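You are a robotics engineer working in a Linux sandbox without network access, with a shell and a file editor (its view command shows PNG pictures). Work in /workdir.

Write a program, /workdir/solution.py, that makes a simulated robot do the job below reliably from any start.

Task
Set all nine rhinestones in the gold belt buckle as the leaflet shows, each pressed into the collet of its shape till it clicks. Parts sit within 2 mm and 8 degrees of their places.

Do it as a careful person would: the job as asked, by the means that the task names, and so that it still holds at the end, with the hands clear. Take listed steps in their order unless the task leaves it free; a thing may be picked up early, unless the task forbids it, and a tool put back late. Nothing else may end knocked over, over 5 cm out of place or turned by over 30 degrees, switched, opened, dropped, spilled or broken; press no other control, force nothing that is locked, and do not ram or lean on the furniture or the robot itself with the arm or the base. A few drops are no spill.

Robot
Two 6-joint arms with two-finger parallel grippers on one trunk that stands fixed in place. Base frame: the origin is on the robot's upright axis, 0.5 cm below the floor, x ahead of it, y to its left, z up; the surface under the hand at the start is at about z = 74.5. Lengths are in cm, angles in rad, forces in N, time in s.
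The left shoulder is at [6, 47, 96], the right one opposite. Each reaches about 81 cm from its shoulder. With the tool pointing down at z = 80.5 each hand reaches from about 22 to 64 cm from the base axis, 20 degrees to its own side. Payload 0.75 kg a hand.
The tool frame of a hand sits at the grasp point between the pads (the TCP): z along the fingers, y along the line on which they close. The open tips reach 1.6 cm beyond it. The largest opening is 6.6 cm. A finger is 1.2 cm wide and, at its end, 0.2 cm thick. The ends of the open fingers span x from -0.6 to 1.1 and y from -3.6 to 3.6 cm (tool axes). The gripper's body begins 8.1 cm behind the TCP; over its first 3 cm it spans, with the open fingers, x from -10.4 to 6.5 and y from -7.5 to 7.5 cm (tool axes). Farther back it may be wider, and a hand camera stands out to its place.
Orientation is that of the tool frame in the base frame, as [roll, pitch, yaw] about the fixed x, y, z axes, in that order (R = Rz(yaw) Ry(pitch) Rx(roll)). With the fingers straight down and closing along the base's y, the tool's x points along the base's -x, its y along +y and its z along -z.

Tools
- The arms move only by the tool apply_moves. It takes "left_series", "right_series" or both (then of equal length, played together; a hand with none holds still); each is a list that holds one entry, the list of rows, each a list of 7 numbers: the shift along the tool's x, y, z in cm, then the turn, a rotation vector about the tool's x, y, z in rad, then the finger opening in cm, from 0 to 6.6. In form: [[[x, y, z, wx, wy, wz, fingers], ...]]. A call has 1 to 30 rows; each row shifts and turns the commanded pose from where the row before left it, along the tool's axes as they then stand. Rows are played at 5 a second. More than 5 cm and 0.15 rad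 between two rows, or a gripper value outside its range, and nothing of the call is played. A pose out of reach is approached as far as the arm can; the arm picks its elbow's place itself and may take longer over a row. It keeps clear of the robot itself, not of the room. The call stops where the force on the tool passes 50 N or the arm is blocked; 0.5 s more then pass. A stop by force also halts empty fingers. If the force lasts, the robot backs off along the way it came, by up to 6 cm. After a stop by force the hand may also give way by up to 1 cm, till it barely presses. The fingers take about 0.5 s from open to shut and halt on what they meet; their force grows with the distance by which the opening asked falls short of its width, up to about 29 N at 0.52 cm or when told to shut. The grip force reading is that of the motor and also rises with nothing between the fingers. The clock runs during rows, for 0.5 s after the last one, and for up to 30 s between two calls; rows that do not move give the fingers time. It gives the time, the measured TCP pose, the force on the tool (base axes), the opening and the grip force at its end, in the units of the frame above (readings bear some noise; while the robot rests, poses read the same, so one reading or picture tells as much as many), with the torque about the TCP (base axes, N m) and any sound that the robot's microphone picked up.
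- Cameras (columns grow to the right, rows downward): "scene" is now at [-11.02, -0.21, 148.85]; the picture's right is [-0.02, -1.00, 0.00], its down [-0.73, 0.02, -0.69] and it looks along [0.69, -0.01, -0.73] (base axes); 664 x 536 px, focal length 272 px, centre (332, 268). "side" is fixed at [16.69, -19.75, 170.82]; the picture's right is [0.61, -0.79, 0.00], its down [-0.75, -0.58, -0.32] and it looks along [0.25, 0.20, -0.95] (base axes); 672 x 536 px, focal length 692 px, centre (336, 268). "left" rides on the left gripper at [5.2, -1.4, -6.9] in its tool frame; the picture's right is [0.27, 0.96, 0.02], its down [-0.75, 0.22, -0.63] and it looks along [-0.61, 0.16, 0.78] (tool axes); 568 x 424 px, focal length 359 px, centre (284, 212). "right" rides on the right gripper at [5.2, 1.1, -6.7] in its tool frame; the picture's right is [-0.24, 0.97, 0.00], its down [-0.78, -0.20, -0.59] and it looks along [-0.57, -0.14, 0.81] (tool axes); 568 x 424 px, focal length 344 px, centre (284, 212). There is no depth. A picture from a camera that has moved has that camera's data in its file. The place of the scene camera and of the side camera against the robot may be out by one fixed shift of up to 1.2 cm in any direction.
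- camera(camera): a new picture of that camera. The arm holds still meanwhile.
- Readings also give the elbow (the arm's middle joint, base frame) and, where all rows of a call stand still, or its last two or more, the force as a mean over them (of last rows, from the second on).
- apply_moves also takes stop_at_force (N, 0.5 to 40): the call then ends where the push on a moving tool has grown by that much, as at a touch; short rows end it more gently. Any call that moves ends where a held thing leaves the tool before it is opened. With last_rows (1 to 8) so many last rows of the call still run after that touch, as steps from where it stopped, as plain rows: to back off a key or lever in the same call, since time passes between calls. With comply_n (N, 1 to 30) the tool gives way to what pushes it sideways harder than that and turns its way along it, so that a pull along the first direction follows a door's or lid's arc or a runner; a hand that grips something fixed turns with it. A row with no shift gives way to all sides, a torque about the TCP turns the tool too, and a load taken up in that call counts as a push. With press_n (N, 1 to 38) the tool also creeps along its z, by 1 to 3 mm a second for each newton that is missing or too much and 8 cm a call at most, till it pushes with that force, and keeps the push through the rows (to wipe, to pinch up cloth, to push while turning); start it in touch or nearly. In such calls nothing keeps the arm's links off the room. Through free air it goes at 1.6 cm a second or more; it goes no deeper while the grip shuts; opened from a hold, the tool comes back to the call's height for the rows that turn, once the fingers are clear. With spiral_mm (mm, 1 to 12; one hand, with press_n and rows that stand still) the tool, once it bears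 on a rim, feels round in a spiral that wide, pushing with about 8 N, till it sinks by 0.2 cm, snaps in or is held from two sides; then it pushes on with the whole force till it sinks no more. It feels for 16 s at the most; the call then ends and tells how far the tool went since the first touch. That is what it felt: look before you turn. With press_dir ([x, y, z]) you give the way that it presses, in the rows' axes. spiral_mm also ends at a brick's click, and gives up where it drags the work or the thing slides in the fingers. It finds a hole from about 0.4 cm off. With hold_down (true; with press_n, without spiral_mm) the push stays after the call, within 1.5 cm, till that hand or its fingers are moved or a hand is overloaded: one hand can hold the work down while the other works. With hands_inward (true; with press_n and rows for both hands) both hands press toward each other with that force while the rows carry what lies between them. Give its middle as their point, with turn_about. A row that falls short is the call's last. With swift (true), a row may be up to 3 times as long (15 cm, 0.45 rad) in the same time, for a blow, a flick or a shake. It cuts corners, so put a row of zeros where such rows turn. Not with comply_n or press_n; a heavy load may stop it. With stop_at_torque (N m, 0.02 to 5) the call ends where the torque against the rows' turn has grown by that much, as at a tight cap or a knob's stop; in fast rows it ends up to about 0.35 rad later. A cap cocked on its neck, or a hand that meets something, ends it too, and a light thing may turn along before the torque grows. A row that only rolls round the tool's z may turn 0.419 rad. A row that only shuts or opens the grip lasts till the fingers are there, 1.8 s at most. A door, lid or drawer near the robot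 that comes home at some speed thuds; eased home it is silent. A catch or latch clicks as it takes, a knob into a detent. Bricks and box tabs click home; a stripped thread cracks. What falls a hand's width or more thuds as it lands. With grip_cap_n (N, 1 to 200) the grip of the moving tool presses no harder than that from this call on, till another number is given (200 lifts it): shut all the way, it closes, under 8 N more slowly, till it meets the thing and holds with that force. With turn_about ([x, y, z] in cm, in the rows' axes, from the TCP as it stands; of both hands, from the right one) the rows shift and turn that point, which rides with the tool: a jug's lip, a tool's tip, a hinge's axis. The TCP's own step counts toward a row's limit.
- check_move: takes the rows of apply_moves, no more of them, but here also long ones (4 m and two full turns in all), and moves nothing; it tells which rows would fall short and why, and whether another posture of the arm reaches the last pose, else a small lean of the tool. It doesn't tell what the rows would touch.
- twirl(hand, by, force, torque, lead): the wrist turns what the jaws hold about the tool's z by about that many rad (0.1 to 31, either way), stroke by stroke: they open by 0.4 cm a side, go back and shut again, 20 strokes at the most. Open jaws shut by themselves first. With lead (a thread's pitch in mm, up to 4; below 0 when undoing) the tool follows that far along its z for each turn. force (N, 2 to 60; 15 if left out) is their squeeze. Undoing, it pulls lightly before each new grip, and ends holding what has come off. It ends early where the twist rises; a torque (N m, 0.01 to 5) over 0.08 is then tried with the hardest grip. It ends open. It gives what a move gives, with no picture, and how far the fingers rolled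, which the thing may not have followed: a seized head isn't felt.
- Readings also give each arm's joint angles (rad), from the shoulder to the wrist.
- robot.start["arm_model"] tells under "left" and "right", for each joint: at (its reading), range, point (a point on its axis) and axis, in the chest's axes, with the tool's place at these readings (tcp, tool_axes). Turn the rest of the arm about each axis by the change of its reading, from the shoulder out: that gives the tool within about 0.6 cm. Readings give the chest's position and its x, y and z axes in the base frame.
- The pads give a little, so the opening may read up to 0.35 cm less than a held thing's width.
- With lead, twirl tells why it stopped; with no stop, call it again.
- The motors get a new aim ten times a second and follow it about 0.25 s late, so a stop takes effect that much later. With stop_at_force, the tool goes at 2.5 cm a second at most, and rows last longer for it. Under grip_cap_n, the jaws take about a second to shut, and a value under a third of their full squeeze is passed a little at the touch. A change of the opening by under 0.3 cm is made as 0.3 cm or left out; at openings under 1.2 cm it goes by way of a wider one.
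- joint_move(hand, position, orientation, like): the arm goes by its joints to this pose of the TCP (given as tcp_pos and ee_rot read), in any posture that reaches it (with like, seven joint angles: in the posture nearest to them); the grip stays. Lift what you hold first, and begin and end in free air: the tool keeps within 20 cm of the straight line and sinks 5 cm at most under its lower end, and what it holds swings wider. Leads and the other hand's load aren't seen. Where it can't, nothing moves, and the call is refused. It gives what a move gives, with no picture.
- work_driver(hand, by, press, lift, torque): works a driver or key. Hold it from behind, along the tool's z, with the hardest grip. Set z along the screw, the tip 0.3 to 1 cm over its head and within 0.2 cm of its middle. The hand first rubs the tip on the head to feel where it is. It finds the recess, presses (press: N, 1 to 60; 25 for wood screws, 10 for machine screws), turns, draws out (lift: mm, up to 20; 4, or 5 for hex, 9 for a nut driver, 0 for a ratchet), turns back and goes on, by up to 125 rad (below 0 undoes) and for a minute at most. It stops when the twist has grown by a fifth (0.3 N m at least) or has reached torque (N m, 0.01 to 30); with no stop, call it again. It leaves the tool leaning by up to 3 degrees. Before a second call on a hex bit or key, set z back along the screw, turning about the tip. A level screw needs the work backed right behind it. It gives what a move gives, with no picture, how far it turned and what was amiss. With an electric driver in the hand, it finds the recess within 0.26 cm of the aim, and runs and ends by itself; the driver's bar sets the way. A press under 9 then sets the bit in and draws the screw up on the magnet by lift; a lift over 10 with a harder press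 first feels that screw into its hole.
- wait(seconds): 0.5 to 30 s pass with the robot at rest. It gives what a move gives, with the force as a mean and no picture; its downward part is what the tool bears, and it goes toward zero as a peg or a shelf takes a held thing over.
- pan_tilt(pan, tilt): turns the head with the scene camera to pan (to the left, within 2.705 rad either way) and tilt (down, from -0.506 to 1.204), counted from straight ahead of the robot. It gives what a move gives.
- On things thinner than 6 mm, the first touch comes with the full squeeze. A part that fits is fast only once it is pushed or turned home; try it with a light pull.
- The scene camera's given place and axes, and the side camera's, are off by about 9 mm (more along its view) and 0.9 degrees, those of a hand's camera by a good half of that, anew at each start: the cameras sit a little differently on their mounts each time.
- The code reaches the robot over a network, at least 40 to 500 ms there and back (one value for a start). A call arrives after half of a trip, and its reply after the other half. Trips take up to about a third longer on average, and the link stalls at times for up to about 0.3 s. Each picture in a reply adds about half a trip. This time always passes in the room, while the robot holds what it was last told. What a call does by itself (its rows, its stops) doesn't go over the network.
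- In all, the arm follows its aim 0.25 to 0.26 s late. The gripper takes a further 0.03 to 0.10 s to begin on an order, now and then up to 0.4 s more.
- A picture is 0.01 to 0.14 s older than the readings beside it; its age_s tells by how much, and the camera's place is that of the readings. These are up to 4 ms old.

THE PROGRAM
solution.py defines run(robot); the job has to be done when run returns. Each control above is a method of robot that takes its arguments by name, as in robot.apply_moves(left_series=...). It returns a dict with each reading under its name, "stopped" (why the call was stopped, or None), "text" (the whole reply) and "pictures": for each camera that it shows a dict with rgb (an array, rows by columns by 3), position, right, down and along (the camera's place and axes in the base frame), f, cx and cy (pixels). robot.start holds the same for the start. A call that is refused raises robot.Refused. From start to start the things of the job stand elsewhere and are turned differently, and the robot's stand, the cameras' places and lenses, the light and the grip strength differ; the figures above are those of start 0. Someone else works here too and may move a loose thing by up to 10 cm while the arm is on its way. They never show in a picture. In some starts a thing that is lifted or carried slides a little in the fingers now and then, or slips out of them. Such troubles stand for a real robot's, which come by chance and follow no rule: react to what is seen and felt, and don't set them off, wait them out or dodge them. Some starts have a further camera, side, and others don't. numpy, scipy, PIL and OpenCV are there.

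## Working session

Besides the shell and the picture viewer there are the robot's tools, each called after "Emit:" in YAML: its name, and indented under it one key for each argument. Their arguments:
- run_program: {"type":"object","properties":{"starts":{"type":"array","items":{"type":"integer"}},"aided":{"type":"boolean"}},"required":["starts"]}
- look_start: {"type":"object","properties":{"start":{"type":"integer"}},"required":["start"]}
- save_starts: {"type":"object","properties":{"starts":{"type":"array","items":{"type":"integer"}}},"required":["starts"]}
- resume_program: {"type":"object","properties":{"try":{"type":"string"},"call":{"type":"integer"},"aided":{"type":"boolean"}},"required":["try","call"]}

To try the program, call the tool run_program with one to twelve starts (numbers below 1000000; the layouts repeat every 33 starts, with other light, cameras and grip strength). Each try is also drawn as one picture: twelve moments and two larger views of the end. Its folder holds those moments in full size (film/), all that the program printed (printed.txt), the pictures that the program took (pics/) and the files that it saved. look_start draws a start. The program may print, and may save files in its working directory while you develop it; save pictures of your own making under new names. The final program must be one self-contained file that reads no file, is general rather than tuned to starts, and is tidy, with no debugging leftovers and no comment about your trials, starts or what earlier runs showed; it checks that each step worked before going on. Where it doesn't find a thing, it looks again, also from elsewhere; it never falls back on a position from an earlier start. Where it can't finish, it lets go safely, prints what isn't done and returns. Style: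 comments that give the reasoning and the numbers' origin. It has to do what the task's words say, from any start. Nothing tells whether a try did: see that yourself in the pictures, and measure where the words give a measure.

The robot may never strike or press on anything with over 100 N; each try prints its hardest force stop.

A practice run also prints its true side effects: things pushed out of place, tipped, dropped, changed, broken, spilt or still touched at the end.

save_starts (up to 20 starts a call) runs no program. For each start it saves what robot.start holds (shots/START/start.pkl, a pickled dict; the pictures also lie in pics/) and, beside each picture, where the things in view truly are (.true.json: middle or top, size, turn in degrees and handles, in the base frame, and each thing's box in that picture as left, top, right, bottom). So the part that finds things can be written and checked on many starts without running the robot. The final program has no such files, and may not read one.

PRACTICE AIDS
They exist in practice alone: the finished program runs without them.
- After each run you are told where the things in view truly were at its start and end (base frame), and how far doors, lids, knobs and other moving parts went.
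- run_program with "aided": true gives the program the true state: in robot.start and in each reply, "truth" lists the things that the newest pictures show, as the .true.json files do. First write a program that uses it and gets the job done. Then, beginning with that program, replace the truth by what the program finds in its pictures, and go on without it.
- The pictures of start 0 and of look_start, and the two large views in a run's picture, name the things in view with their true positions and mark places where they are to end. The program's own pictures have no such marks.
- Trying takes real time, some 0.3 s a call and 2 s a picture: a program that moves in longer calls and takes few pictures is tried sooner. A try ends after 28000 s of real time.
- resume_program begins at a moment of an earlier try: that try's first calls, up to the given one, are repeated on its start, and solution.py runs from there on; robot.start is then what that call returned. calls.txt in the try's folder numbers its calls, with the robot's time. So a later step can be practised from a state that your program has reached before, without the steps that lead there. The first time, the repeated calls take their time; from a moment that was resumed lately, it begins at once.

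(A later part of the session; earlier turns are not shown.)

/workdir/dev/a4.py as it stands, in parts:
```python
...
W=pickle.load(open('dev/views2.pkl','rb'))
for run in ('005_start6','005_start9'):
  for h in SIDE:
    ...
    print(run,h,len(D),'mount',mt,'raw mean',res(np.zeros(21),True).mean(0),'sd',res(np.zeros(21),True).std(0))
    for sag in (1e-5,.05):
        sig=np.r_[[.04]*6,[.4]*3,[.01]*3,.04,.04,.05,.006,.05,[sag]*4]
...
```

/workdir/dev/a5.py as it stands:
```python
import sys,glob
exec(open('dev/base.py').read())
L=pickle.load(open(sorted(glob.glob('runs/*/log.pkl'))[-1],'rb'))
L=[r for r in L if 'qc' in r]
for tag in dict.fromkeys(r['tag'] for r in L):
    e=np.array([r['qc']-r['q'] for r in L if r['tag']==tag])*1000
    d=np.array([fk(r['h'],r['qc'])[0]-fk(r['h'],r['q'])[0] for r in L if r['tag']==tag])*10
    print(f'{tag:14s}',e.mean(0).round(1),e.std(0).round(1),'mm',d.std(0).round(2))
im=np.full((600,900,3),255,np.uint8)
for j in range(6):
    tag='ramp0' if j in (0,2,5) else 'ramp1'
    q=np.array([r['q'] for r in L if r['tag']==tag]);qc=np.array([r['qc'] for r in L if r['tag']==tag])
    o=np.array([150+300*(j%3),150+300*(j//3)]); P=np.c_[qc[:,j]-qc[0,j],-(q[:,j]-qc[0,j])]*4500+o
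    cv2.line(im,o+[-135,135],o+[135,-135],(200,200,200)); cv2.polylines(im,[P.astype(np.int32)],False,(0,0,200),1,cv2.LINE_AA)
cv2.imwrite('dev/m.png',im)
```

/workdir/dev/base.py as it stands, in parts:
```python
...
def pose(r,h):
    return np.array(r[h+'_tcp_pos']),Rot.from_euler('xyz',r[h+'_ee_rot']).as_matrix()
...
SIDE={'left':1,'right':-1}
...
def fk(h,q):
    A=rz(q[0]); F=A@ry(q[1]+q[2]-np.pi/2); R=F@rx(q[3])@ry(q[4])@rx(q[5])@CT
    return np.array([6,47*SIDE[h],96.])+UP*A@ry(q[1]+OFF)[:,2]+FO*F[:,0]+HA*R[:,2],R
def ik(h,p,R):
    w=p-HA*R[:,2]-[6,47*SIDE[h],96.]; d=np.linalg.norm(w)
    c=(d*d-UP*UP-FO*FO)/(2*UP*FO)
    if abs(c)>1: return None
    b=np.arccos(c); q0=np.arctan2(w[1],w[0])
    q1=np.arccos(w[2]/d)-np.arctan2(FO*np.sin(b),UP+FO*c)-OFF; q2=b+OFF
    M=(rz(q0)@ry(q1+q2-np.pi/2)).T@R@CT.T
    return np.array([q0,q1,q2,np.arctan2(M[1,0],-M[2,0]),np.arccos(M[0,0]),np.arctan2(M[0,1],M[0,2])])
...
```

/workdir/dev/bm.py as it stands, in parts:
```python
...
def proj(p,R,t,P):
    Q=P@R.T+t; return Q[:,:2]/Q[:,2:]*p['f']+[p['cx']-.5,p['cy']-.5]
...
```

Emit:
run_program:
  starts: [9]
  aided: true

```text
start 9: the program ran to its end; ended at 650 s after 362 calls; force stops 0; side effects: none; picture: runs/008_start9/film.png
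truly, at the start (base frame, cm): oblong red rhinestone middle [30.1, 18.3, 73.7], turned -151.0 degrees; square green rhinestone middle [30.7, -5.7, 73.7], turned -179.0 degrees; square green rhinestone middle [53.2, 14.1, 73.7], turned -130.0 degrees; pointed purple rhinestone middle [44.9, 36.0, 74.7], turned 77.0 degrees; pointed purple rhinestone middle [34.6, -6.6, 74.7], turned -116.0 degrees; round pink rhinestone middle [37.8, -12.9, 74.7], turned -4.0 degrees; round pink rhinestone middle [56.3, -1.8, 73.7], turned -31.0 degrees; round pink rhinestone middle [31.7, 11.2, 73.7], turned 47.0 degrees; round pink rhinestone middle [56.9, -7.1, 73.7], turned -131.0 degrees; gold belt buckle middle [43.5, 10.9, 75.8], turned -77.0 degrees; stone board middle [40.0, 33.2, 73.6], turned 118.0 degrees; stone board middle [42.6, -7.3, 73.6], turned 100.0 degrees; leaflet middle [68.0, 16.3, 85.4], turned -80.0 degrees; red barrel bead middle [50.2, -23.0, 75.0], turned -47.0 degrees; gold spacer bead middle [46.8, -26.2, 74.4], turned -47.0 degrees; bead board middle [48.4, -28.0, 73.6], turned -47.0 degrees
truly, at the end (base frame, cm): oblong red rhinestone middle [30.1, 18.3, 73.7], turned -151.0 degrees; square green rhinestone middle [30.7, -5.7, 73.7], turned -179.0 degrees; square green rhinestone middle [53.2, 14.1, 73.7], turned -130.0 degrees; pointed purple rhinestone middle [44.9, 36.0, 74.7], turned 77.0 degrees; pointed purple rhinestone middle [34.6, -6.6, 74.7], turned -116.0 degrees; round pink rhinestone middle [37.8, -12.9, 74.7], turned -4.0 degrees; round pink rhinestone middle [56.3, -1.8, 73.7], turned -31.0 degrees; round pink rhinestone middle [31.7, 11.2, 73.7], turned 47.0 degrees; round pink rhinestone middle [56.9, -7.1, 73.7], turned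 -131.0 degrees; gold belt buckle middle [43.5, 10.9, 75.8], turned -77.0 degrees; stone board middle [42.6, -7.3, 73.6], turned 100.0 degrees; leaflet middle [68.0, 16.3, 85.4], turned -80.0 degrees; red barrel bead middle [50.2, -23.0, 75.0], turned -47.0 degrees; gold spacer bead middle [46.8, -26.2, 74.4], turned -47.0 degrees; bead board middle [48.4, -28.0, 73.6], turned -47.0 degrees; faceted pink bead middle [43.4, -29.4, 74.8], turned -47.0 degrees
```

```bash
cd /workdir; rm dev/m.png; python3 dev/a5.py
```

```text
ramp0          [ 0.4 -3.2  7.3  0.2 -6.9  1.1] [5.7 1.  3.5 2.  4.6 3.5] mm [2.05 3.04 1.37]
ramp1          [ -4.5 -11.3   5.6   0.   -6.7   0.6] [ 1.  11.6  3.9  3.1  4.4  3. ] mm [0.89 1.28 6.33]
run1           [ 1.5  1.4 -3.9  4.6 -4.7  4. ] [1.3 1.5 3.9 2.8 3.8 3.2] mm [0.44 0.48 0.73]
run3           [ 4.1  0.7 -1.5  5.1 -4.7  5.5] [1.3 2.1 4.6 2.3 4.  3.2] mm [0.46 0.61 0.98]
run8           [ 6.1  1.6 -2.   2.2 -5.2 12.5] [0.9 2.2 3.8 2.6 4.2 5.2] mm [0.33 0.38 0.74]
down3_0.8      [-3.4  3.6 12.  -7.1 -5.5 13.3] [0.6 1.  1.  0.8 1.1 2.4] mm [0.31 0.21 0.48]
down8_0.8      [-4.4  3.8 11.7 -7.1 -5.3 14.4] [0.7 0.9 2.1 0.9 2.2 2.3] mm [0.25 0.27 0.5 ]
down3_0        [ 0.9  4.1 11.2 -7.3 -5.2 20.5] [1.5 1.3 2.9 1.  2.1 1.7] mm [0.63 0.67 0.46]
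down8_0        [ 1.8  3.8 12.  -7.3 -4.8 20.8] [2.  1.2 1.5 0.5 1.3 1.1] mm [0.9  0.81 0.49]
dither8        [  0.4 -12.    5.7  -2.4  -5.6  14. ] [1.  3.  3.  2.8 3.6 2.6] mm [0.99 0.45 1.89]
dither16       [  1.3 -11.5   7.8  -1.5 -10.2  13.7] [1.2 2.  1.9 1.6 3.1 1.7] mm [0.84 0.57 1.37]
```

View /workdir/dev/m.png

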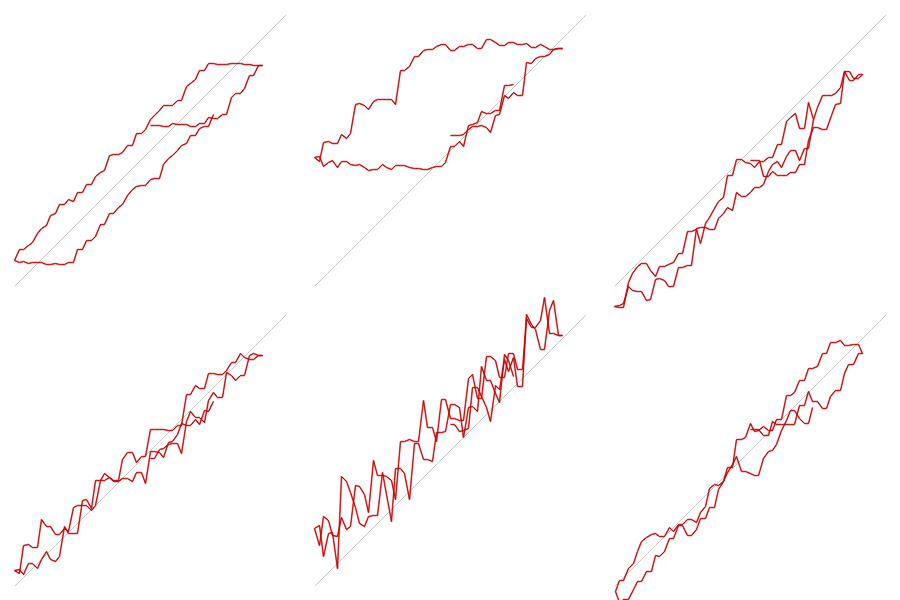

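```bash
cd /workdir; python3 - <<'E'
exec(open('dev/base.py').read())
L=pickle.load(open('runs/008_start9/log.pkl','rb'))
L=[r for r in L if 'qc' in r]
S=np.array([-1,1,1,-1,1,-1])
J=np.array([np.array(r['j'])[[0,1,3,4,5,6]]*S for r in L]); Q=np.array([r['qc'] for r in L])
for j in range(6): print(j,' '.join(f'{v:.0f}' for v in (J[:50,j]-Q[0,j])*1000))
for j in (4,5): print(j,' '.join(f'{v:.0f}' for v in (Q[250:,j]-J[250:,j])*1000))
E
```

```text
0 4 4 4 4 4 4 4 4 4 4 4 6 6 6 6 6 8 8 11 13 13 13 17 17 18 18 18 18 18 18 18 18 18 18 18 18 18 18 18 18 17 15 13 11 11 10 10 10 8 8
1 2 2 2 2 2 2 2 2 2 2 2 2 2 2 2 2 2 2 2 2 2 2 2 2 2 2 2 2 2 2 2 2 2 4 4 4 4 4 4 4 4 4 4 4 4 4 4 4 4 4
2 -4 -4 -4 -4 -4 -4 -4 -4 -4 -4 -4 -2 -2 3 3 3 5 5 7 10 10 17 17 17 17 17 17 17 17 17 16 16 16 12 12 10 10 9 9 9 9 9 9 3 3 -2 -2 -2 -2 -2
3 -2 -2 -2 -2 -2 -2 -2 -2 -2 -2 -2 -4 -4 -4 -0 -0 -0 -0 -0 -2 -2 -2 -2 -2 -4 -4 -4 -4 -4 -4 -4 -4 -4 -4 -4 -2 -2 -2 -0 -0 -0 -0 -0 1 1 3 3 -0 -0 -0
4 9 9 9 5 5 5 7 7 7 7 7 5 5 2 9 9 5 5 4 0 0 -1 7 7 4 4 4 5 5 5 11 11 11 12 12 14 12 11 7 7 9 9 9 12 12 14 14 -1 -1 0
5 5 5 5 5 5 5 5 5 5 7 7 11 11 14 12 12 12 12 12 16 16 18 19 21 25 25 25 25 25 25 25 25 25 23 23 19 19 19 18 18 14 12 12 9 9 5 5 5 5 5
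4 -9 -4 -2 -4 -3 -2 5 1 -1 -0 -6 -8 -5 -8 -11 3 2 -0 -6 -8 1 -7 -5 -1 2 -0 -0 -0 -7 -9 -11 -4 -3 -9 -3 -3 -3 -4 -4 -3 -3 -2 -3 -4 -2 -4 -4 -2 -4 -5 -6 -4 -3 -2 -6 -5 -4 -3 -3 -4 -5 -4 -2 -6 -3 -3 -5 -3 -6 -2 -3 -6 -6 -2 -2 -5 -5 -5 -4 -4 -4 -5 -4 -3 -1 -3 -3 -6 -6 -5 -8 2 -11 -2 -7 -7 -10 -13 -4 -9 -9 -5 -10 -9 -14 -10 -5 -14
5 6 4 9 -1 1 1 -4 -1 8 4 6 2 2 7 3 3 2 6 2 3 6 13 4 -1 4 1 8 11 13 12 11 12 17 12 14 19 11 12 14 11 9 12 8 13 8 17 15 9 13 8 13 15 14 13 11 12 13 13 15 9 17 18 18 19 20 19 19 19 20 18 19 19 19 19 19 20 18 21 20 19 18 20 20 18 13 14 9 11 16 10 17 13 9 10 15 11 13 12 12 13 13 13 11 12 14 9 15 8
```

```bash
cd /workdir; sed -e "s/^    if run=='005_start6' and h=='left'.*$/    CAL[run,h]=(x,mt+x[6:9],Rot.from_rotvec(x[9:12]).as_matrix()@mR)/" -e "s/^for run in/CAL={}\nfor run in/" -e "s/for sag in (1e-5,.05)/for sag in (1e-5,)/" dev/a4.py > dev/a6.py; cat >> dev/a6.py <<'E'
pickle.dump(CAL,open('dev/cal.pkl','wb'))
rows=[]
for run in ('005_start6','005_start9'):
    L=pickle.load(open(f'runs/{run}/log.pkl','rb'))
    row=[]
    for h in SIDE:
        x,mt,mR=CAL[run,h]; print('MOUNT',mt)
        P=[r['pictures'][h] for r in L if r.get('tag')=='buckle' and r['hand']==h]
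        im=np.max([cv2.GaussianBlur(p['rgb'],(0,0),.5) for p in P],0)
        for sg in (-1,1):
            X,Z=np.meshgrid(np.arange(-2,2,.01),np.arange(-2,2.2,.01))
            uv=proj(P[0],mR.T,-mR.T@mt,np.c_[X.ravel(),0*X.ravel()+sg*3.3,Z.ravel()]).astype(np.float32).reshape(*X.shape,2)
            t=(255*(cv2.remap(im,uv,None,cv2.INTER_CUBIC)/255)**.6).astype(np.uint8)
            for a in range(0,400,50):
                for b in range(0,420,50): cv2.drawMarker(t,(a,b),(255,0,0) if a!=200 and b!=200 else (0,0,255),0,6)
            row.append(t)
    rows.append(np.hstack(row))
cv2.imwrite('dev/m.png',np.vstack(rows)[:,:,::-1])
E
rm dev/m.png; python3 dev/a6.py | grep MOUNT
```

```text
MOUNT [ 4.995 -1.5   -6.088]
MOUNT [ 4.931  1.21  -7.082]
MOUNT [ 4.973 -1.573 -7.05 ]
MOUNT [ 5.197  1.617 -6.129]
```

View /workdir/dev/m.png

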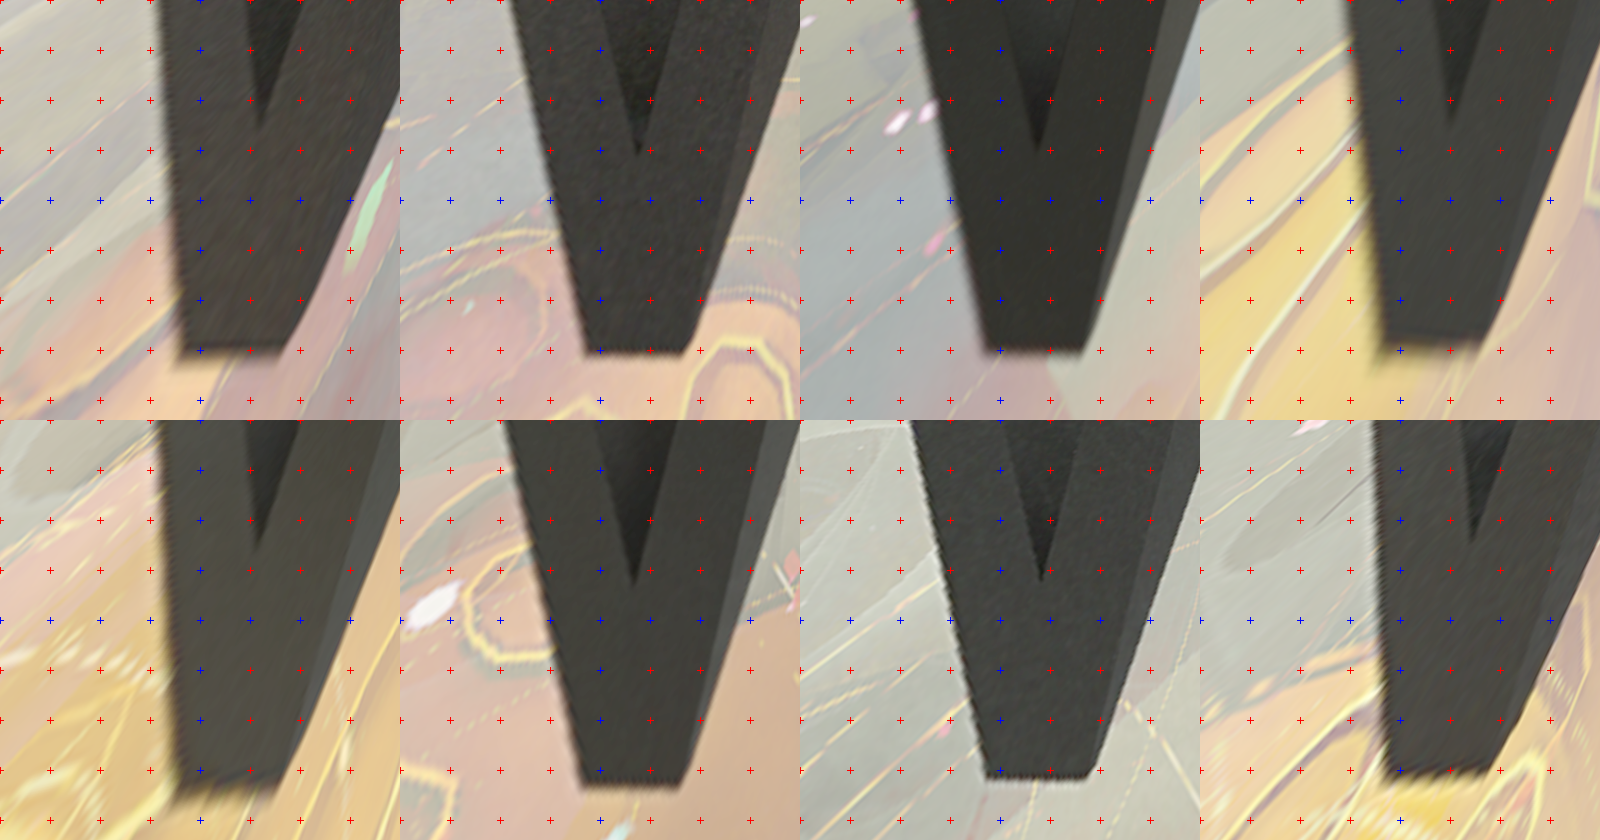

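```bash
cd /workdir; rm dev/m.png; python3 - <<'E'
import sys; sys.path.insert(0,'dev')
from bm import *
exec(open('dev/base.py').read())
CAL=pickle.load(open('dev/cal.pkl','rb')); run='005_start6'
L=pickle.load(open(f'runs/{run}/log.pkl','rb')); out=[]
for i,r in enumerate(L):
    if r.get('tag')=='gripper' and 'right' in r['pictures']:
        m=L[i-1]; T={h:fk(h,ik(h,*pose(m,h))+CAL[run,h][0][:6]) for h in SIDE}
        _,mt,mR=CAL[run,'right']; c=T['right'][0]+T['right'][1]@mt; C=T['right'][1]@mR
        A,Z=np.meshgrid(np.arange(-12,12,.05),np.arange(-24,3,.05))
        P=np.c_[A.ravel(),0*A.ravel(),Z.ravel()] if not out else np.c_[0*A.ravel(),A.ravel(),Z.ravel()]
        print(T['left'][1].T@(c-T['left'][0]))
        uv=proj(r['pictures']['right'],C.T@T['left'][1],C.T@(T['left'][0]-c),P).astype(np.float32).reshape(*A.shape,2)
        t=(255*(cv2.remap(r['pictures']['right']['rgb'],uv,None,cv2.INTER_CUBIC)/255)**.45).astype(np.uint8)
        for a in range(0,480,40):
            for b in range(0,540,40): cv2.drawMarker(t,(a,b),(255,0,0) if a!=240 and b!=480 else (0,0,255),0,4)
        out.append(t)
cv2.imwrite('dev/m.png',np.hstack(out)[:,:,::-1])
import json,glob
st={}
for s in range(1,20):
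    S=pickle.load(open(f'shots/{s}/start.pkl','rb'))
    for c,p in S['pictures'].items():
        im=p['rgb'].astype(np.float32); f=im.reshape(-1,3); k=(f.min(1)>.7*f.max(1))&(f.max(1)>50)&(f.max(1)<245); w=np.median(f[k]/f[k].mean(1,keepdims=True),0)
        for t in json.load(open(f'shots/{s}/pics/000_{c}.true.json'))['things']:
            if 'box' in t:
                l,tp,r,b=t['box']; cx,cy=(l+r)//2,(tp+b)//2; e=max(1,min(r-l,b-tp)//4)
                px=np.median(im[cy-e:cy+e+1,cx-e:cx+e+1].reshape(-1,3),0)/w
                h=cv2.cvtColor(px[None,None].astype(np.float32),cv2.COLOR_RGB2HSV)[0,0]; h[0]=(h[0]-90)%360+90
                st.setdefault((t['name']+(' back' if t['tilt']>100 else ''),c in('left','right')),[]).append(h)
for k,v in sorted(st.items()):
    if len(v)>4 and any(x in k[0] for x in ('rhine','stone b','buckle','pink','red','blue')): print(k,len(v),np.nanpercentile(v,[3,50,97],axis=0).T.round(2).tolist())
E
```

```text
[  0.743 -28.549  -7.736]
[-28.321  -1.111  -7.616]
[28.343  0.631 -7.697]
('faceted pink bead', False) 11 [[329.66, 334.71, 345.18], [0.41, 0.48, 0.57], [126.03, 152.1, 182.49]]
('faceted pink bead', True) 10 [[335.41, 338.75, 344.83], [0.5, 0.54, 0.6], [111.4, 140.29, 177.02]]
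('gold belt buckle', False) 36 [[395.33, 401.89, 407.81], [0.55, 0.69, 0.88], [88.44, 166.85, 238.79]]
('gold belt buckle', True) 36 [[375.33, 401.09, 409.07], [0.08, 0.7, 0.85], [18.51, 179.1, 230.22]]
('oblong red rhinestone', False) 38 [[348.06, 356.44, 362.29], [0.63, 0.81, 0.94], [68.59, 92.93, 124.16]]
('oblong red rhinestone', True) 22 [[348.26, 355.54, 361.51], [0.69, 0.86, 0.93], [68.6, 92.06, 123.88]]
('pointed purple rhinestone', False) 64 [[253.67, 265.17, 270.72], [0.36, 0.66, 0.73], [68.92, 103.39, 151.04]]
('pointed purple rhinestone', True) 33 [[260.58, 267.71, 270.74], [0.44, 0.67, 0.73], [77.73, 106.08, 187.26]]
('red barrel bead', False) 17 [[348.23, 353.59, 362.9], [0.59, 0.7, 0.8], [56.91, 71.27, 122.59]]
('red barrel bead', True) 9 [[353.56, 357.36, 363.93], [0.61, 0.72, 0.79], [57.76, 77.72, 122.13]]
('round pink rhinestone', False) 84 [[324.72, 338.49, 347.93], [0.32, 0.48, 0.55], [88.94, 118.8, 172.39]]
('round pink rhinestone', True) 81 [[327.58, 337.33, 344.55], [0.28, 0.48, 0.55], [93.71, 129.62, 193.22]]
('square green rhinestone', False) 65 [[141.59, 150.84, 163.21], [0.34, 0.74, 0.91], [49.31, 68.59, 108.25]]
('square green rhinestone', True) 38 [[143.88, 151.28, 157.12], [0.42, 0.8, 0.9], [50.18, 67.6, 213.79]]
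('stone board', False) 64 [[350.66, 399.01, 432.45], [0.03, 0.11, 0.19], [52.26, 170.67, 221.95]]
('stone board', True) 50 [[372.55, 396.74, 412.02], [0.05, 0.17, 0.2], [46.51, 156.37, 218.18]]
('stone board back', False) 10 [[373.25, 380.68, 382.82], [0.24, 0.31, 0.47], [58.47, 88.15, 120.98]]
('stone board back', True) 8 [[375.5, 380.01, 384.28], [0.22, 0.31, 0.35], [34.13, 81.43, 125.37]]
```

View /workdir/dev/m.png

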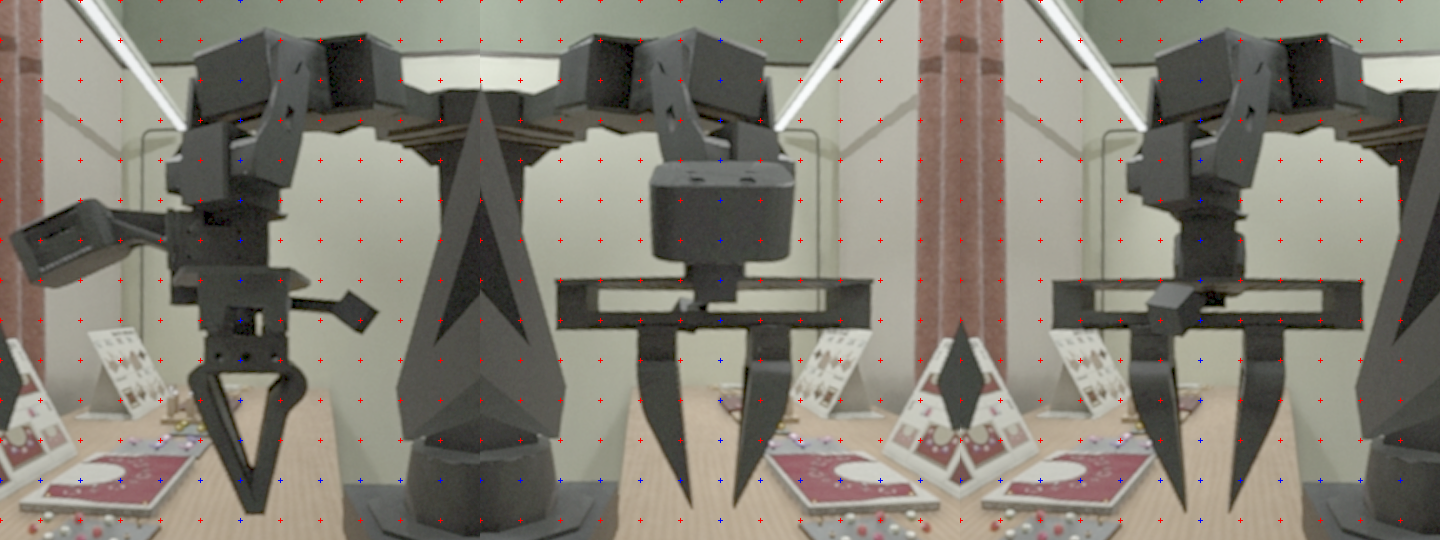

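```bash
cd /workdir; mkdir -p src; cat > src/10_geometry.py <<'E'
import itertools

import cv2
import numpy as np
from scipy.ndimage import map_coordinates
from scipy.optimize import least_squares
from scipy.spatial.transform import Rotation

# ---------------------------------------------------------------------------
# Poses are 4 x 4 matrices; lengths are in cm, angles in rad.
# ---------------------------------------------------------------------------


def shift(x=0.0, y=0.0, z=0.0):
    pose = np.eye(4)
    pose[:3, 3] = x, y, z
    return pose


def about(axis, angle):
    """A turn about the axis 0, 1 or 2."""
    i, j = (axis + 1) % 3, (axis + 2) % 3
    pose = np.eye(4)
    pose[i, i] = pose[j, j] = np.cos(angle)
    pose[j, i] = np.sin(angle)
    pose[i, j] = -pose[j, i]
    return pose


def as_pose(vector):
    """Six numbers, a shift and a rotation vector, as a pose."""
    pose = shift(*vector[:3])
    pose[:3, :3] = cv2.Rodrigues(np.array(vector[3:], float))[0]
    return pose


def as_vector(pose):
    return np.r_[pose[:3, 3], Rotation.from_matrix(pose[:3, :3]).as_rotvec()]


def inverse(pose):
    back = np.eye(4)
    back[:3, :3] = pose[:3, :3].T
    back[:3, 3] = -pose[:3, 3] @ pose[:3, :3]
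    return back


def carry(pose, points):
    return np.asarray(points, float) @ pose[:3, :3].T + pose[:3, 3]


def unit(vectors):
    return vectors / np.maximum(np.linalg.norm(vectors, axis=-1, keepdims=True), 1e-9)


def at_height(points, z):
    points = np.asarray(points, float)
    return np.concatenate([points, np.full(points.shape[:-1] + (1,), z)], axis=-1)


def tilt_of(pose):
    return np.arccos(np.clip(pose[2, 2], -1, 1))


def yaw_of(pose):
    return np.arctan2(pose[1, 0], pose[0, 0])


def apart(a, b):
    """The level distance between two points."""
    return np.hypot(a[0] - b[0], a[1] - b[1])


def pointing(heading, lean):
    """The tool's turn with its x (the camera's side) toward heading and the
    fingers pointing down, leaning toward that side by lean."""
    return about(2, heading) @ about(0, np.pi) @ about(1, lean)


# ---------------------------------------------------------------------------
# The arm's links, as robot.start["arm_model"] gives them. The six joints are
# counted the right arm's way round for both arms.
# ---------------------------------------------------------------------------

SHOULDER = {"left": np.array([6.0, 47.0, 96.0]), "right": np.array([6.0, -47.0, 96.0])}
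UPPER_ARM, FOREARM, HAND = 30.58, 30.0, 20.0
CRANK = 0.1957  # the elbow sits this far round from the upper arm's own line


def forward(side, q):
    upper = about(2, q[0]) @ about(1, q[1] + CRANK)
    elbow = SHOULDER[side] + UPPER_ARM * upper[:3, 2]
    wrist = shift(*elbow) @ about(2, q[0]) @ about(1, q[1] + q[2]) @ shift(z=FOREARM)
    return wrist @ about(2, q[3]) @ about(1, q[4]) @ about(2, q[5]) @ shift(z=HAND)


def joints_for(side, tool):
    """The elbow-up, wrist-down joint angles for a tool pose; None if too far."""
    wrist = tool[:3, 3] - HAND * tool[:3, 2] - SHOULDER[side]
    span = np.linalg.norm(wrist)
    cosine = (span ** 2 - UPPER_ARM ** 2 - FOREARM ** 2) / (2 * UPPER_ARM * FOREARM)
    if abs(cosine) > 1:
        return None
    bend = np.arccos(cosine)
    waist = np.arctan2(wrist[1], wrist[0])
    upper = np.arccos(wrist[2] / span) - np.arctan2(FOREARM * np.sin(bend), UPPER_ARM + FOREARM * cosine)
    m = (about(2, waist) @ about(1, upper + bend)).T @ tool
    return np.array([waist, upper - CRANK, bend + CRANK, np.arctan2(m[1, 2], m[0, 2]),
                     tilt_of(m), np.arctan2(m[2, 1], -m[2, 0])])


E
cat > src/30_picture.py <<'E'
# ---------------------------------------------------------------------------
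# Pictures
# ---------------------------------------------------------------------------


def sample(image, pixels, order=1):
    """The image's values at pixels (..., 2); zero outside it."""
    return map_coordinates(image, [pixels[..., 1], pixels[..., 0]], order=order)


def disc(radius):
    return cv2.getStructuringElement(cv2.MORPH_ELLIPSE, (2 * radius + 1, 2 * radius + 1))


def colour_cast(rgb):
    """A camera's gain per colour, from the near-grey pixels (table, block, paper)."""
    pixels = rgb[::3, ::3].reshape(-1, 3).astype(np.float32)
    top = pixels.max(1)
    grey = pixels[(pixels.min(1) > 0.7 * top) & (top > 50) & (top < 245)]
    if len(grey) < 100:
        return np.ones(3, np.float32)
    return np.median(grey / grey.mean(1, keepdims=True), axis=0)


class Picture:
    """A white-balanced picture and the pose of its camera (right, down, along)."""

    def __init__(self, data, cast):
        self.rgb = cv2.GaussianBlur(np.asarray(data["rgb"], np.float32) / cast, (0, 0), 0.6)
        self.hue, self.saturation, self.value = cv2.split(cv2.cvtColor(self.rgb, cv2.COLOR_RGB2HSV))
        self.f = data["f"]
        self.centre = np.array([data["cx"], data["cy"]]) - 0.5  # a pixel's middle is its index
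        self.pose = shift(*data["position"])
        axes = np.array([data["right"], data["down"], data["along"]]).T
        self.pose[:3, :3] = Rotation.from_matrix(axes).as_matrix()
        self.fingers = np.zeros(self.hue.shape, np.uint8)  # where either finger shows
        self.near_finger = self.fingers.copy()  # the one that can hide a held stone
        self.tool = None  # a hand camera's tool pose

    def project(self, points):
        local = carry(inverse(self.pose), points)
        return local[..., :2] / np.maximum(local[..., 2:], 0.2) * self.f + self.centre

    def rays(self, pixels):
        return unit(at_height((pixels - self.centre) / self.f, 1.0) @ self.pose[:3, :3].T)

    def on_level(self, pixels, z):
        """Where the rays through pixels meet the level z (far away if they don't)."""
        rays = self.rays(pixels)
        return self.pose[:3, 3] + rays * (z - self.pose[2, 3]) / np.minimum(rays[..., 2:], -1e-3)

    def pixels_per_cm(self, point):
        return self.f / max(carry(inverse(self.pose), point)[2], 0.2)

    def plan(self, image, frame, half, step):
        """The image laid out on the x-y plane of frame, rows along its y."""
        x, y = np.meshgrid(*(np.arange(-round(h / step), round(h / step) + 1) * step for h in half))
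        pixels = self.project(carry(frame, at_height(np.dstack([x, y]), 0.0)))
        return cv2.remap(image.astype(np.float32), pixels.astype(np.float32), None, cv2.INTER_LINEAR)

    def coloured(self, hue, within, saturation):
        off = np.abs((self.hue - hue + 180) % 360 - 180)
        # Under 14 grey levels of colour, the hue of a dark pixel is only grain.
        strong = (self.saturation > saturation) & (self.saturation * self.value > 14)
        return ((off < within) & strong).astype(np.uint8)

    def gold(self):
        return self.coloured(43, 17, 0.45)


E
cat > src/50_stonefit.py <<'E'
# ---------------------------------------------------------------------------
# A stone's pose from its outline
# ---------------------------------------------------------------------------


def blobs(picture, kind):
    """The patches of a kind's colour, as (middle pixel, area, pixels)."""
    mask = cv2.morphologyEx(picture.coloured(*kind.colour), cv2.MORPH_OPEN, np.ones((2, 2)))
    # Highlights split a stone's colour, so patches two pixels apart count as one.
    count, labels, boxes, _ = cv2.connectedComponentsWithStats(cv2.dilate(mask, disc(1)))
    found = []
    for label in range(1, count):
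        x, y, width, height, _ = boxes[label]
        box = np.s_[y:y + height, x:x + width]
        rows, columns = np.nonzero((labels[box] == label) & (mask[box] > 0))
        rows, columns = rows + y, columns + x
        if kind.saturation[0] < np.percentile(picture.saturation[rows, columns], 75) < kind.saturation[1]:
            pixels = np.c_[columns, rows]
            found.append((pixels.mean(0), len(pixels), pixels))
    return found


def outline_of(picture, pixels, hidden):
    """Sub-pixel points on a patch's rim, leaving out what borders on hidden."""
    hull = cv2.convexHull(pixels.astype(np.int32))[:, 0].astype(float)
    hull = np.r_[hull, hull[:1]]
    run = np.r_[0, np.cumsum(np.linalg.norm(np.diff(hull, axis=0), axis=1))]
    steps = np.linspace(0, run[-1], 72, endpoint=False)
    points = np.c_[np.interp(steps, run, hull[:, 0]), np.interp(steps, run, hull[:, 1])]
    normals = unit(np.roll(points, -2, 0) - np.roll(points, 2, 0))[:, ::-1] * [1, -1]
    # The colour mask is good to two pixels; the edge is where the colour changes fastest.
    offsets = np.arange(-3.0, 3.01, 0.125)
    line = points[:, None] + normals[:, None] * offsets[:, None]
    colour = np.dstack([sample(picture.rgb[..., c], line) for c in range(3)])
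    change = colour[:, 12:] - colour[:, :-12]
    # Facets differ in brightness and the rim in colour, so brightness counts less.
    strength = np.linalg.norm(change - 0.7 * change.mean(2, keepdims=True), axis=2)
    best = strength.argmax(1)
    points = points + normals * offsets[6:-6][best, None]
    clear = sample(1.0 - hidden, points + 2 * normals) > 0.99
    return points[clear & (best > 0) & (best < strength.shape[1] - 1) & (strength.max(1) > 5)]


def outline_errors(corners, picture, outline):
    """How far (pixels) each outline point lies outside the picture of a convex body."""
    hull = picture.project(corners)
    hull = hull[cv2.convexHull(hull.astype(np.float32), returnPoints=False)[:, 0]]
    normals = unit(np.roll(hull, -1, 0) - hull)[:, ::-1] * [1, -1]
    return (outline @ normals.T - (hull * normals).sum(1)).max(1)


def fit_stone(corners, sights, guess, spread):
    """The pose at which the corners show the outlines of sights [(picture, outline)].
    spread tells how far it may be from guess: three shifts and three turns about
    the stone's middle, in base axes. Gives the pose and the mean misfit in pixels."""
    middle = shift(*carry(guess, corners.mean(0)))
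    spread = np.asarray(spread, float)

    def pose_at(x):
        return middle @ as_pose(x * spread) @ inverse(middle) @ guess

    def errors(x):
        placed = carry(pose_at(x), corners)
        off = np.concatenate([outline_errors(placed, *sight) for sight in sights])
        # Beyond a pixel, a point is more likely a facet's edge: its pull fades.
        return np.r_[np.sign(off) * np.sqrt(np.log1p(off ** 2)), x]

    result = least_squares(errors, np.zeros(6), method="lm", max_nfev=210, ftol=1e-4)
    placed = carry(pose_at(result.x), corners)
    off = np.concatenate([outline_errors(placed, *sight) for sight in sights])
    return pose_at(result.x), np.minimum(np.abs(off), 3).mean()


E
cat > dev/a7.py <<'E'
import pickle
for f in ('10_geometry','30_picture','50_stonefit'): exec(open(f'src/{f}.py').read())
np.set_printoptions(precision=3,suppress=True,linewidth=200)
from types import SimpleNamespace as NS
from scipy.sparse import lil_matrix
KS=dict(red=NS(colour=(355,14,.36),saturation=(.64,2)),green=NS(colour=(145,45,.22),saturation=(.4,2)),purple=NS(colour=(270,28,.28),saturation=(.42,2)),pink=NS(colour=(335,24,.22),saturation=(.33,.66)))
CAL=pickle.load(open('dev/cal.pkl','rb')); D={}
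for run,size in (('005_start6',16.2),('005_start9',16.5)):
    for r in pickle.load(open(f'runs/{run}/log.pkl','rb')):
        if 'rhine' not in r.get('tag',''): continue
        h=r['hand']; x,mt,mR=CAL[run,h]; d=r['pictures'][h]; P=Picture(d,colour_cast(d['rgb']))
        T=shift(*r['p']);T[:3,:3]=r['R']; M=shift(*mt);M[:3,:3]=mR; P.pose=forward(h,joints_for(h,T)+x[:6])@M
        for t in r['truth']:
            if 'rhine' not in t['name'] or np.linalg.norm(t['centre']-P.pose[:3,3])>19: continue
            k=t['name'].split()[1]; uv=P.project(t['centre'])
            if not (190<uv[0]<380 and 50<uv[1]<300): continue
            B=[b for b in blobs(P,KS[k]) if np.linalg.norm(b[0]-uv)<25 and b[1]>200]
            if B: D.setdefault((run,h,k,tuple(t['centre']),t['yaw'],size/16.25),[]).append((P,outline_of(P,B[0][2],P.fingers)))
            else: print('miss',k)
def octa(a,b,c): return np.array([[a,b-c],[a-c,b],[c-a,b],[-a,b-c],[-a,c-b],[c-a,-b],[a-c,-b],[a,c-b]])
def nav(a,b,bv,c,cv): n=np.array([[a,0],[b,bv],[c,cv],[-c,cv],[-b,bv]]); return np.r_[n,-n]
def rnd(r): a=np.arange(12)*np.pi/6+np.pi/12; return r*np.c_[np.cos(a),np.sin(a)]
F=dict(red=(octa,[1.04,1.52,.48]),green=(lambda a,c:octa(a,a,c),[.85,.2]),purple=(nav,[.66,.5,.75,.15,1.28]),pink=(rnd,[.68]))
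for k,(fn,p0) in F.items():
    G=[(key,s) for key,s in D.items() if key[2]==k and len(s)>1]; n=len(p0)+5
    def corners(p): f=fn(*p[5:]); return np.r_[at_height(f,0),at_height(f,p[0]),at_height(f*p[3],p[1]),at_height(f*p[4],p[2])]
    x0=np.r_[.77,1.03,1.23,.82,.55,p0]
    PS=[fit_stone(corners(x0)*key[5],s,shift(*key[3])@shift(z=-.61)@about(2,np.radians(key[4])),[1,1,1,.001,.001,.3])[0] for key,s in G]
    def f(x):
        return np.concatenate([outline_errors(carry(P@shift(*x[n+4*i:][:3])@about(2,x[n+4*i+3]),corners(x[:n])*key[5]),*si) for i,((key,s),P) in enumerate(zip(G,PS)) for si in s]+[(x[:n]-x0)*10])
    z=least_squares(f,np.r_[x0,np.zeros(4*len(G))],loss='cauchy',f_scale=.5)
    print(k,len(G),z.x[:n],'misfit',np.minimum(abs(z.fun),3).mean())
    for key,s in G:
        P,m=fit_stone(corners(z.x[:n])*key[5],s,shift(*key[3])@shift(z=-.61)@about(2,np.radians(key[4])),[1,1,1,.2,.2,.3])
        print('   ',key[1],len(s),[len(o) for _,o in s],carry(P,[0,0,.615])-key[3],'yaw %.1f tilt %.1f mis %.2f'%(np.degrees(yaw_of(P))-key[4],np.degrees(tilt_of(P)),m))
E
python3 dev/a7.py
```

```text
red 2 [0.772 0.898 1.103 0.818 0.526 1.019 1.453 0.461] misfit 0.7415698004795049
    right 4 [67, 72, 69, 68] [-0.409 -0.024  0.088] yaw 0.5 tilt 0.5 mis 0.78
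    left 3 [67, 72, 61] [0.045 0.017 0.122] yaw -0.8 tilt 1.0 mis 0.70
green 3 [0.758 0.941 1.127 0.884 0.55  0.821 0.17 ] misfit 0.8480803356079338
    left 3 [62, 62, 55] [ 0.258 -0.141  0.188] yaw 0.8 tilt 6.6 mis 0.78
    left 2 [67, 59] [ 0.157 -0.109  0.098] yaw -0.6 tilt 3.3 mis 1.17
    right 6 [62, 66, 59, 72, 59, 52] [0.108 0.406 0.08 ] yaw 0.3 tilt 0.9 mis 0.77
purple 4 [0.744 0.96  1.142 0.878 0.542 0.626 0.457 0.737 0.135 1.264] misfit 0.6779199600152651
    left 5 [67, 63, 63, 71, 65] [ 0.163 -0.131  0.118] yaw -1.8 tilt 2.9 mis 0.61
    right 3 [68, 72, 61] [-0.296 -0.036  0.077] yaw 0.9 tilt 1.4 mis 0.58
    left 2 [72, 62] [ 0.09  -0.068  0.025] yaw 1.7 tilt 8.0 mis 0.58
    right 5 [66, 63, 64, 71, 65] [0.056 0.495 0.028] yaw 0.4 tilt 5.6 mis 0.71
pink 3 [0.715 0.897 1.157 0.912 0.5   0.689] misfit 0.5850406790422853
    left 4 [72, 68, 67, 55] [ 0.102 -0.14   0.142] yaw 1.7 tilt 1.8 mis 0.50
    left 3 [69, 64, 66] [0.087 0.035 0.106] yaw -1.0 tilt 3.0 mis 0.49
    right 4 [64, 62, 72, 67] [0.145 0.472 0.029] yaw -3.2 tilt 9.0 mis 0.71
```

```bash
cd /workdir; rm -f dev/m.png; cat > dev/a8.py <<'E'
import pickle
for f in ('10_geometry','30_picture'): exec(open(f'src/{f}.py').read())
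out=[]
for run in ('005_start6','005_start9','003_start1'):
    L=pickle.load(open(f'runs/{run}/log.pkl','rb'))
    tr={t['name']:t for r in L for t in r.get('truth',[])}; t=tr['leaflet']; b=tr['gold belt buckle']; print(t)
    d=[r for r in L if r['call']=='cam' and 'scene' in r['pictures']][0]['pictures']['scene']; P=Picture(d,colour_cast(d['rgb']))
    g=P.plan(P.gold(),shift(*b['centre']),(10,11),.1); m=cv2.moments(cv2.morphologyEx(g,cv2.MORPH_CLOSE,disc(6))); off=np.array([m['m10']/m['m00']*.1-10,m['m01']/m['m00']*.1-11,0]); print(off); P.pose[:3,3]-=off
    s=t['size'][0]/42
    Fm=shift(*t['centre'][:2],t['foot_top_z'][0])@about(2,np.radians(t['yaw']))@shift(y=-t['size'][1]/2)@about(0,np.radians(70))@np.diag([s,s,s,1])@shift(y=14)
    im=P.plan(P.rgb,Fm,(24,18),1/12)[::-1].clip(0,255).astype(np.uint8).copy()
    for a in range(0,577,24):
        for c in range(0,433,24): cv2.drawMarker(im,(a,c),(255,0,0) if a!=288 and c!=384 else (0,0,255),0,2)
    out.append(im)
cv2.imwrite('dev/m.png',np.hstack(out)[:,:,::-1])
E
python3 dev/a8.py
```

```text
{'name': 'leaflet', 'centre': [71.3, 4.5, 86.4], 'size': [41.0, 18.8, 25.9], 'yaw': -78.0, 'tilt': 0, 'foot_top_z': [73.4, 99.4]}
[-0.19119353  0.35443591  0.        ]
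{'name': 'leaflet', 'centre': [68.0, 16.3, 85.4], 'size': [39.0, 17.9, 24.6], 'yaw': -80.0, 'tilt': 0, 'foot_top_z': [73.1, 97.7]}
[-1.93444927  0.42644786  0.        ]
{'name': 'leaflet', 'centre': [71.8, 7.5, 86.5], 'size': [41.7, 19.1, 26.4], 'yaw': -98.0, 'tilt': 0, 'foot_top_z': [73.3, 99.6]}
[ 2.13730075 -0.14357431  0.        ]
```

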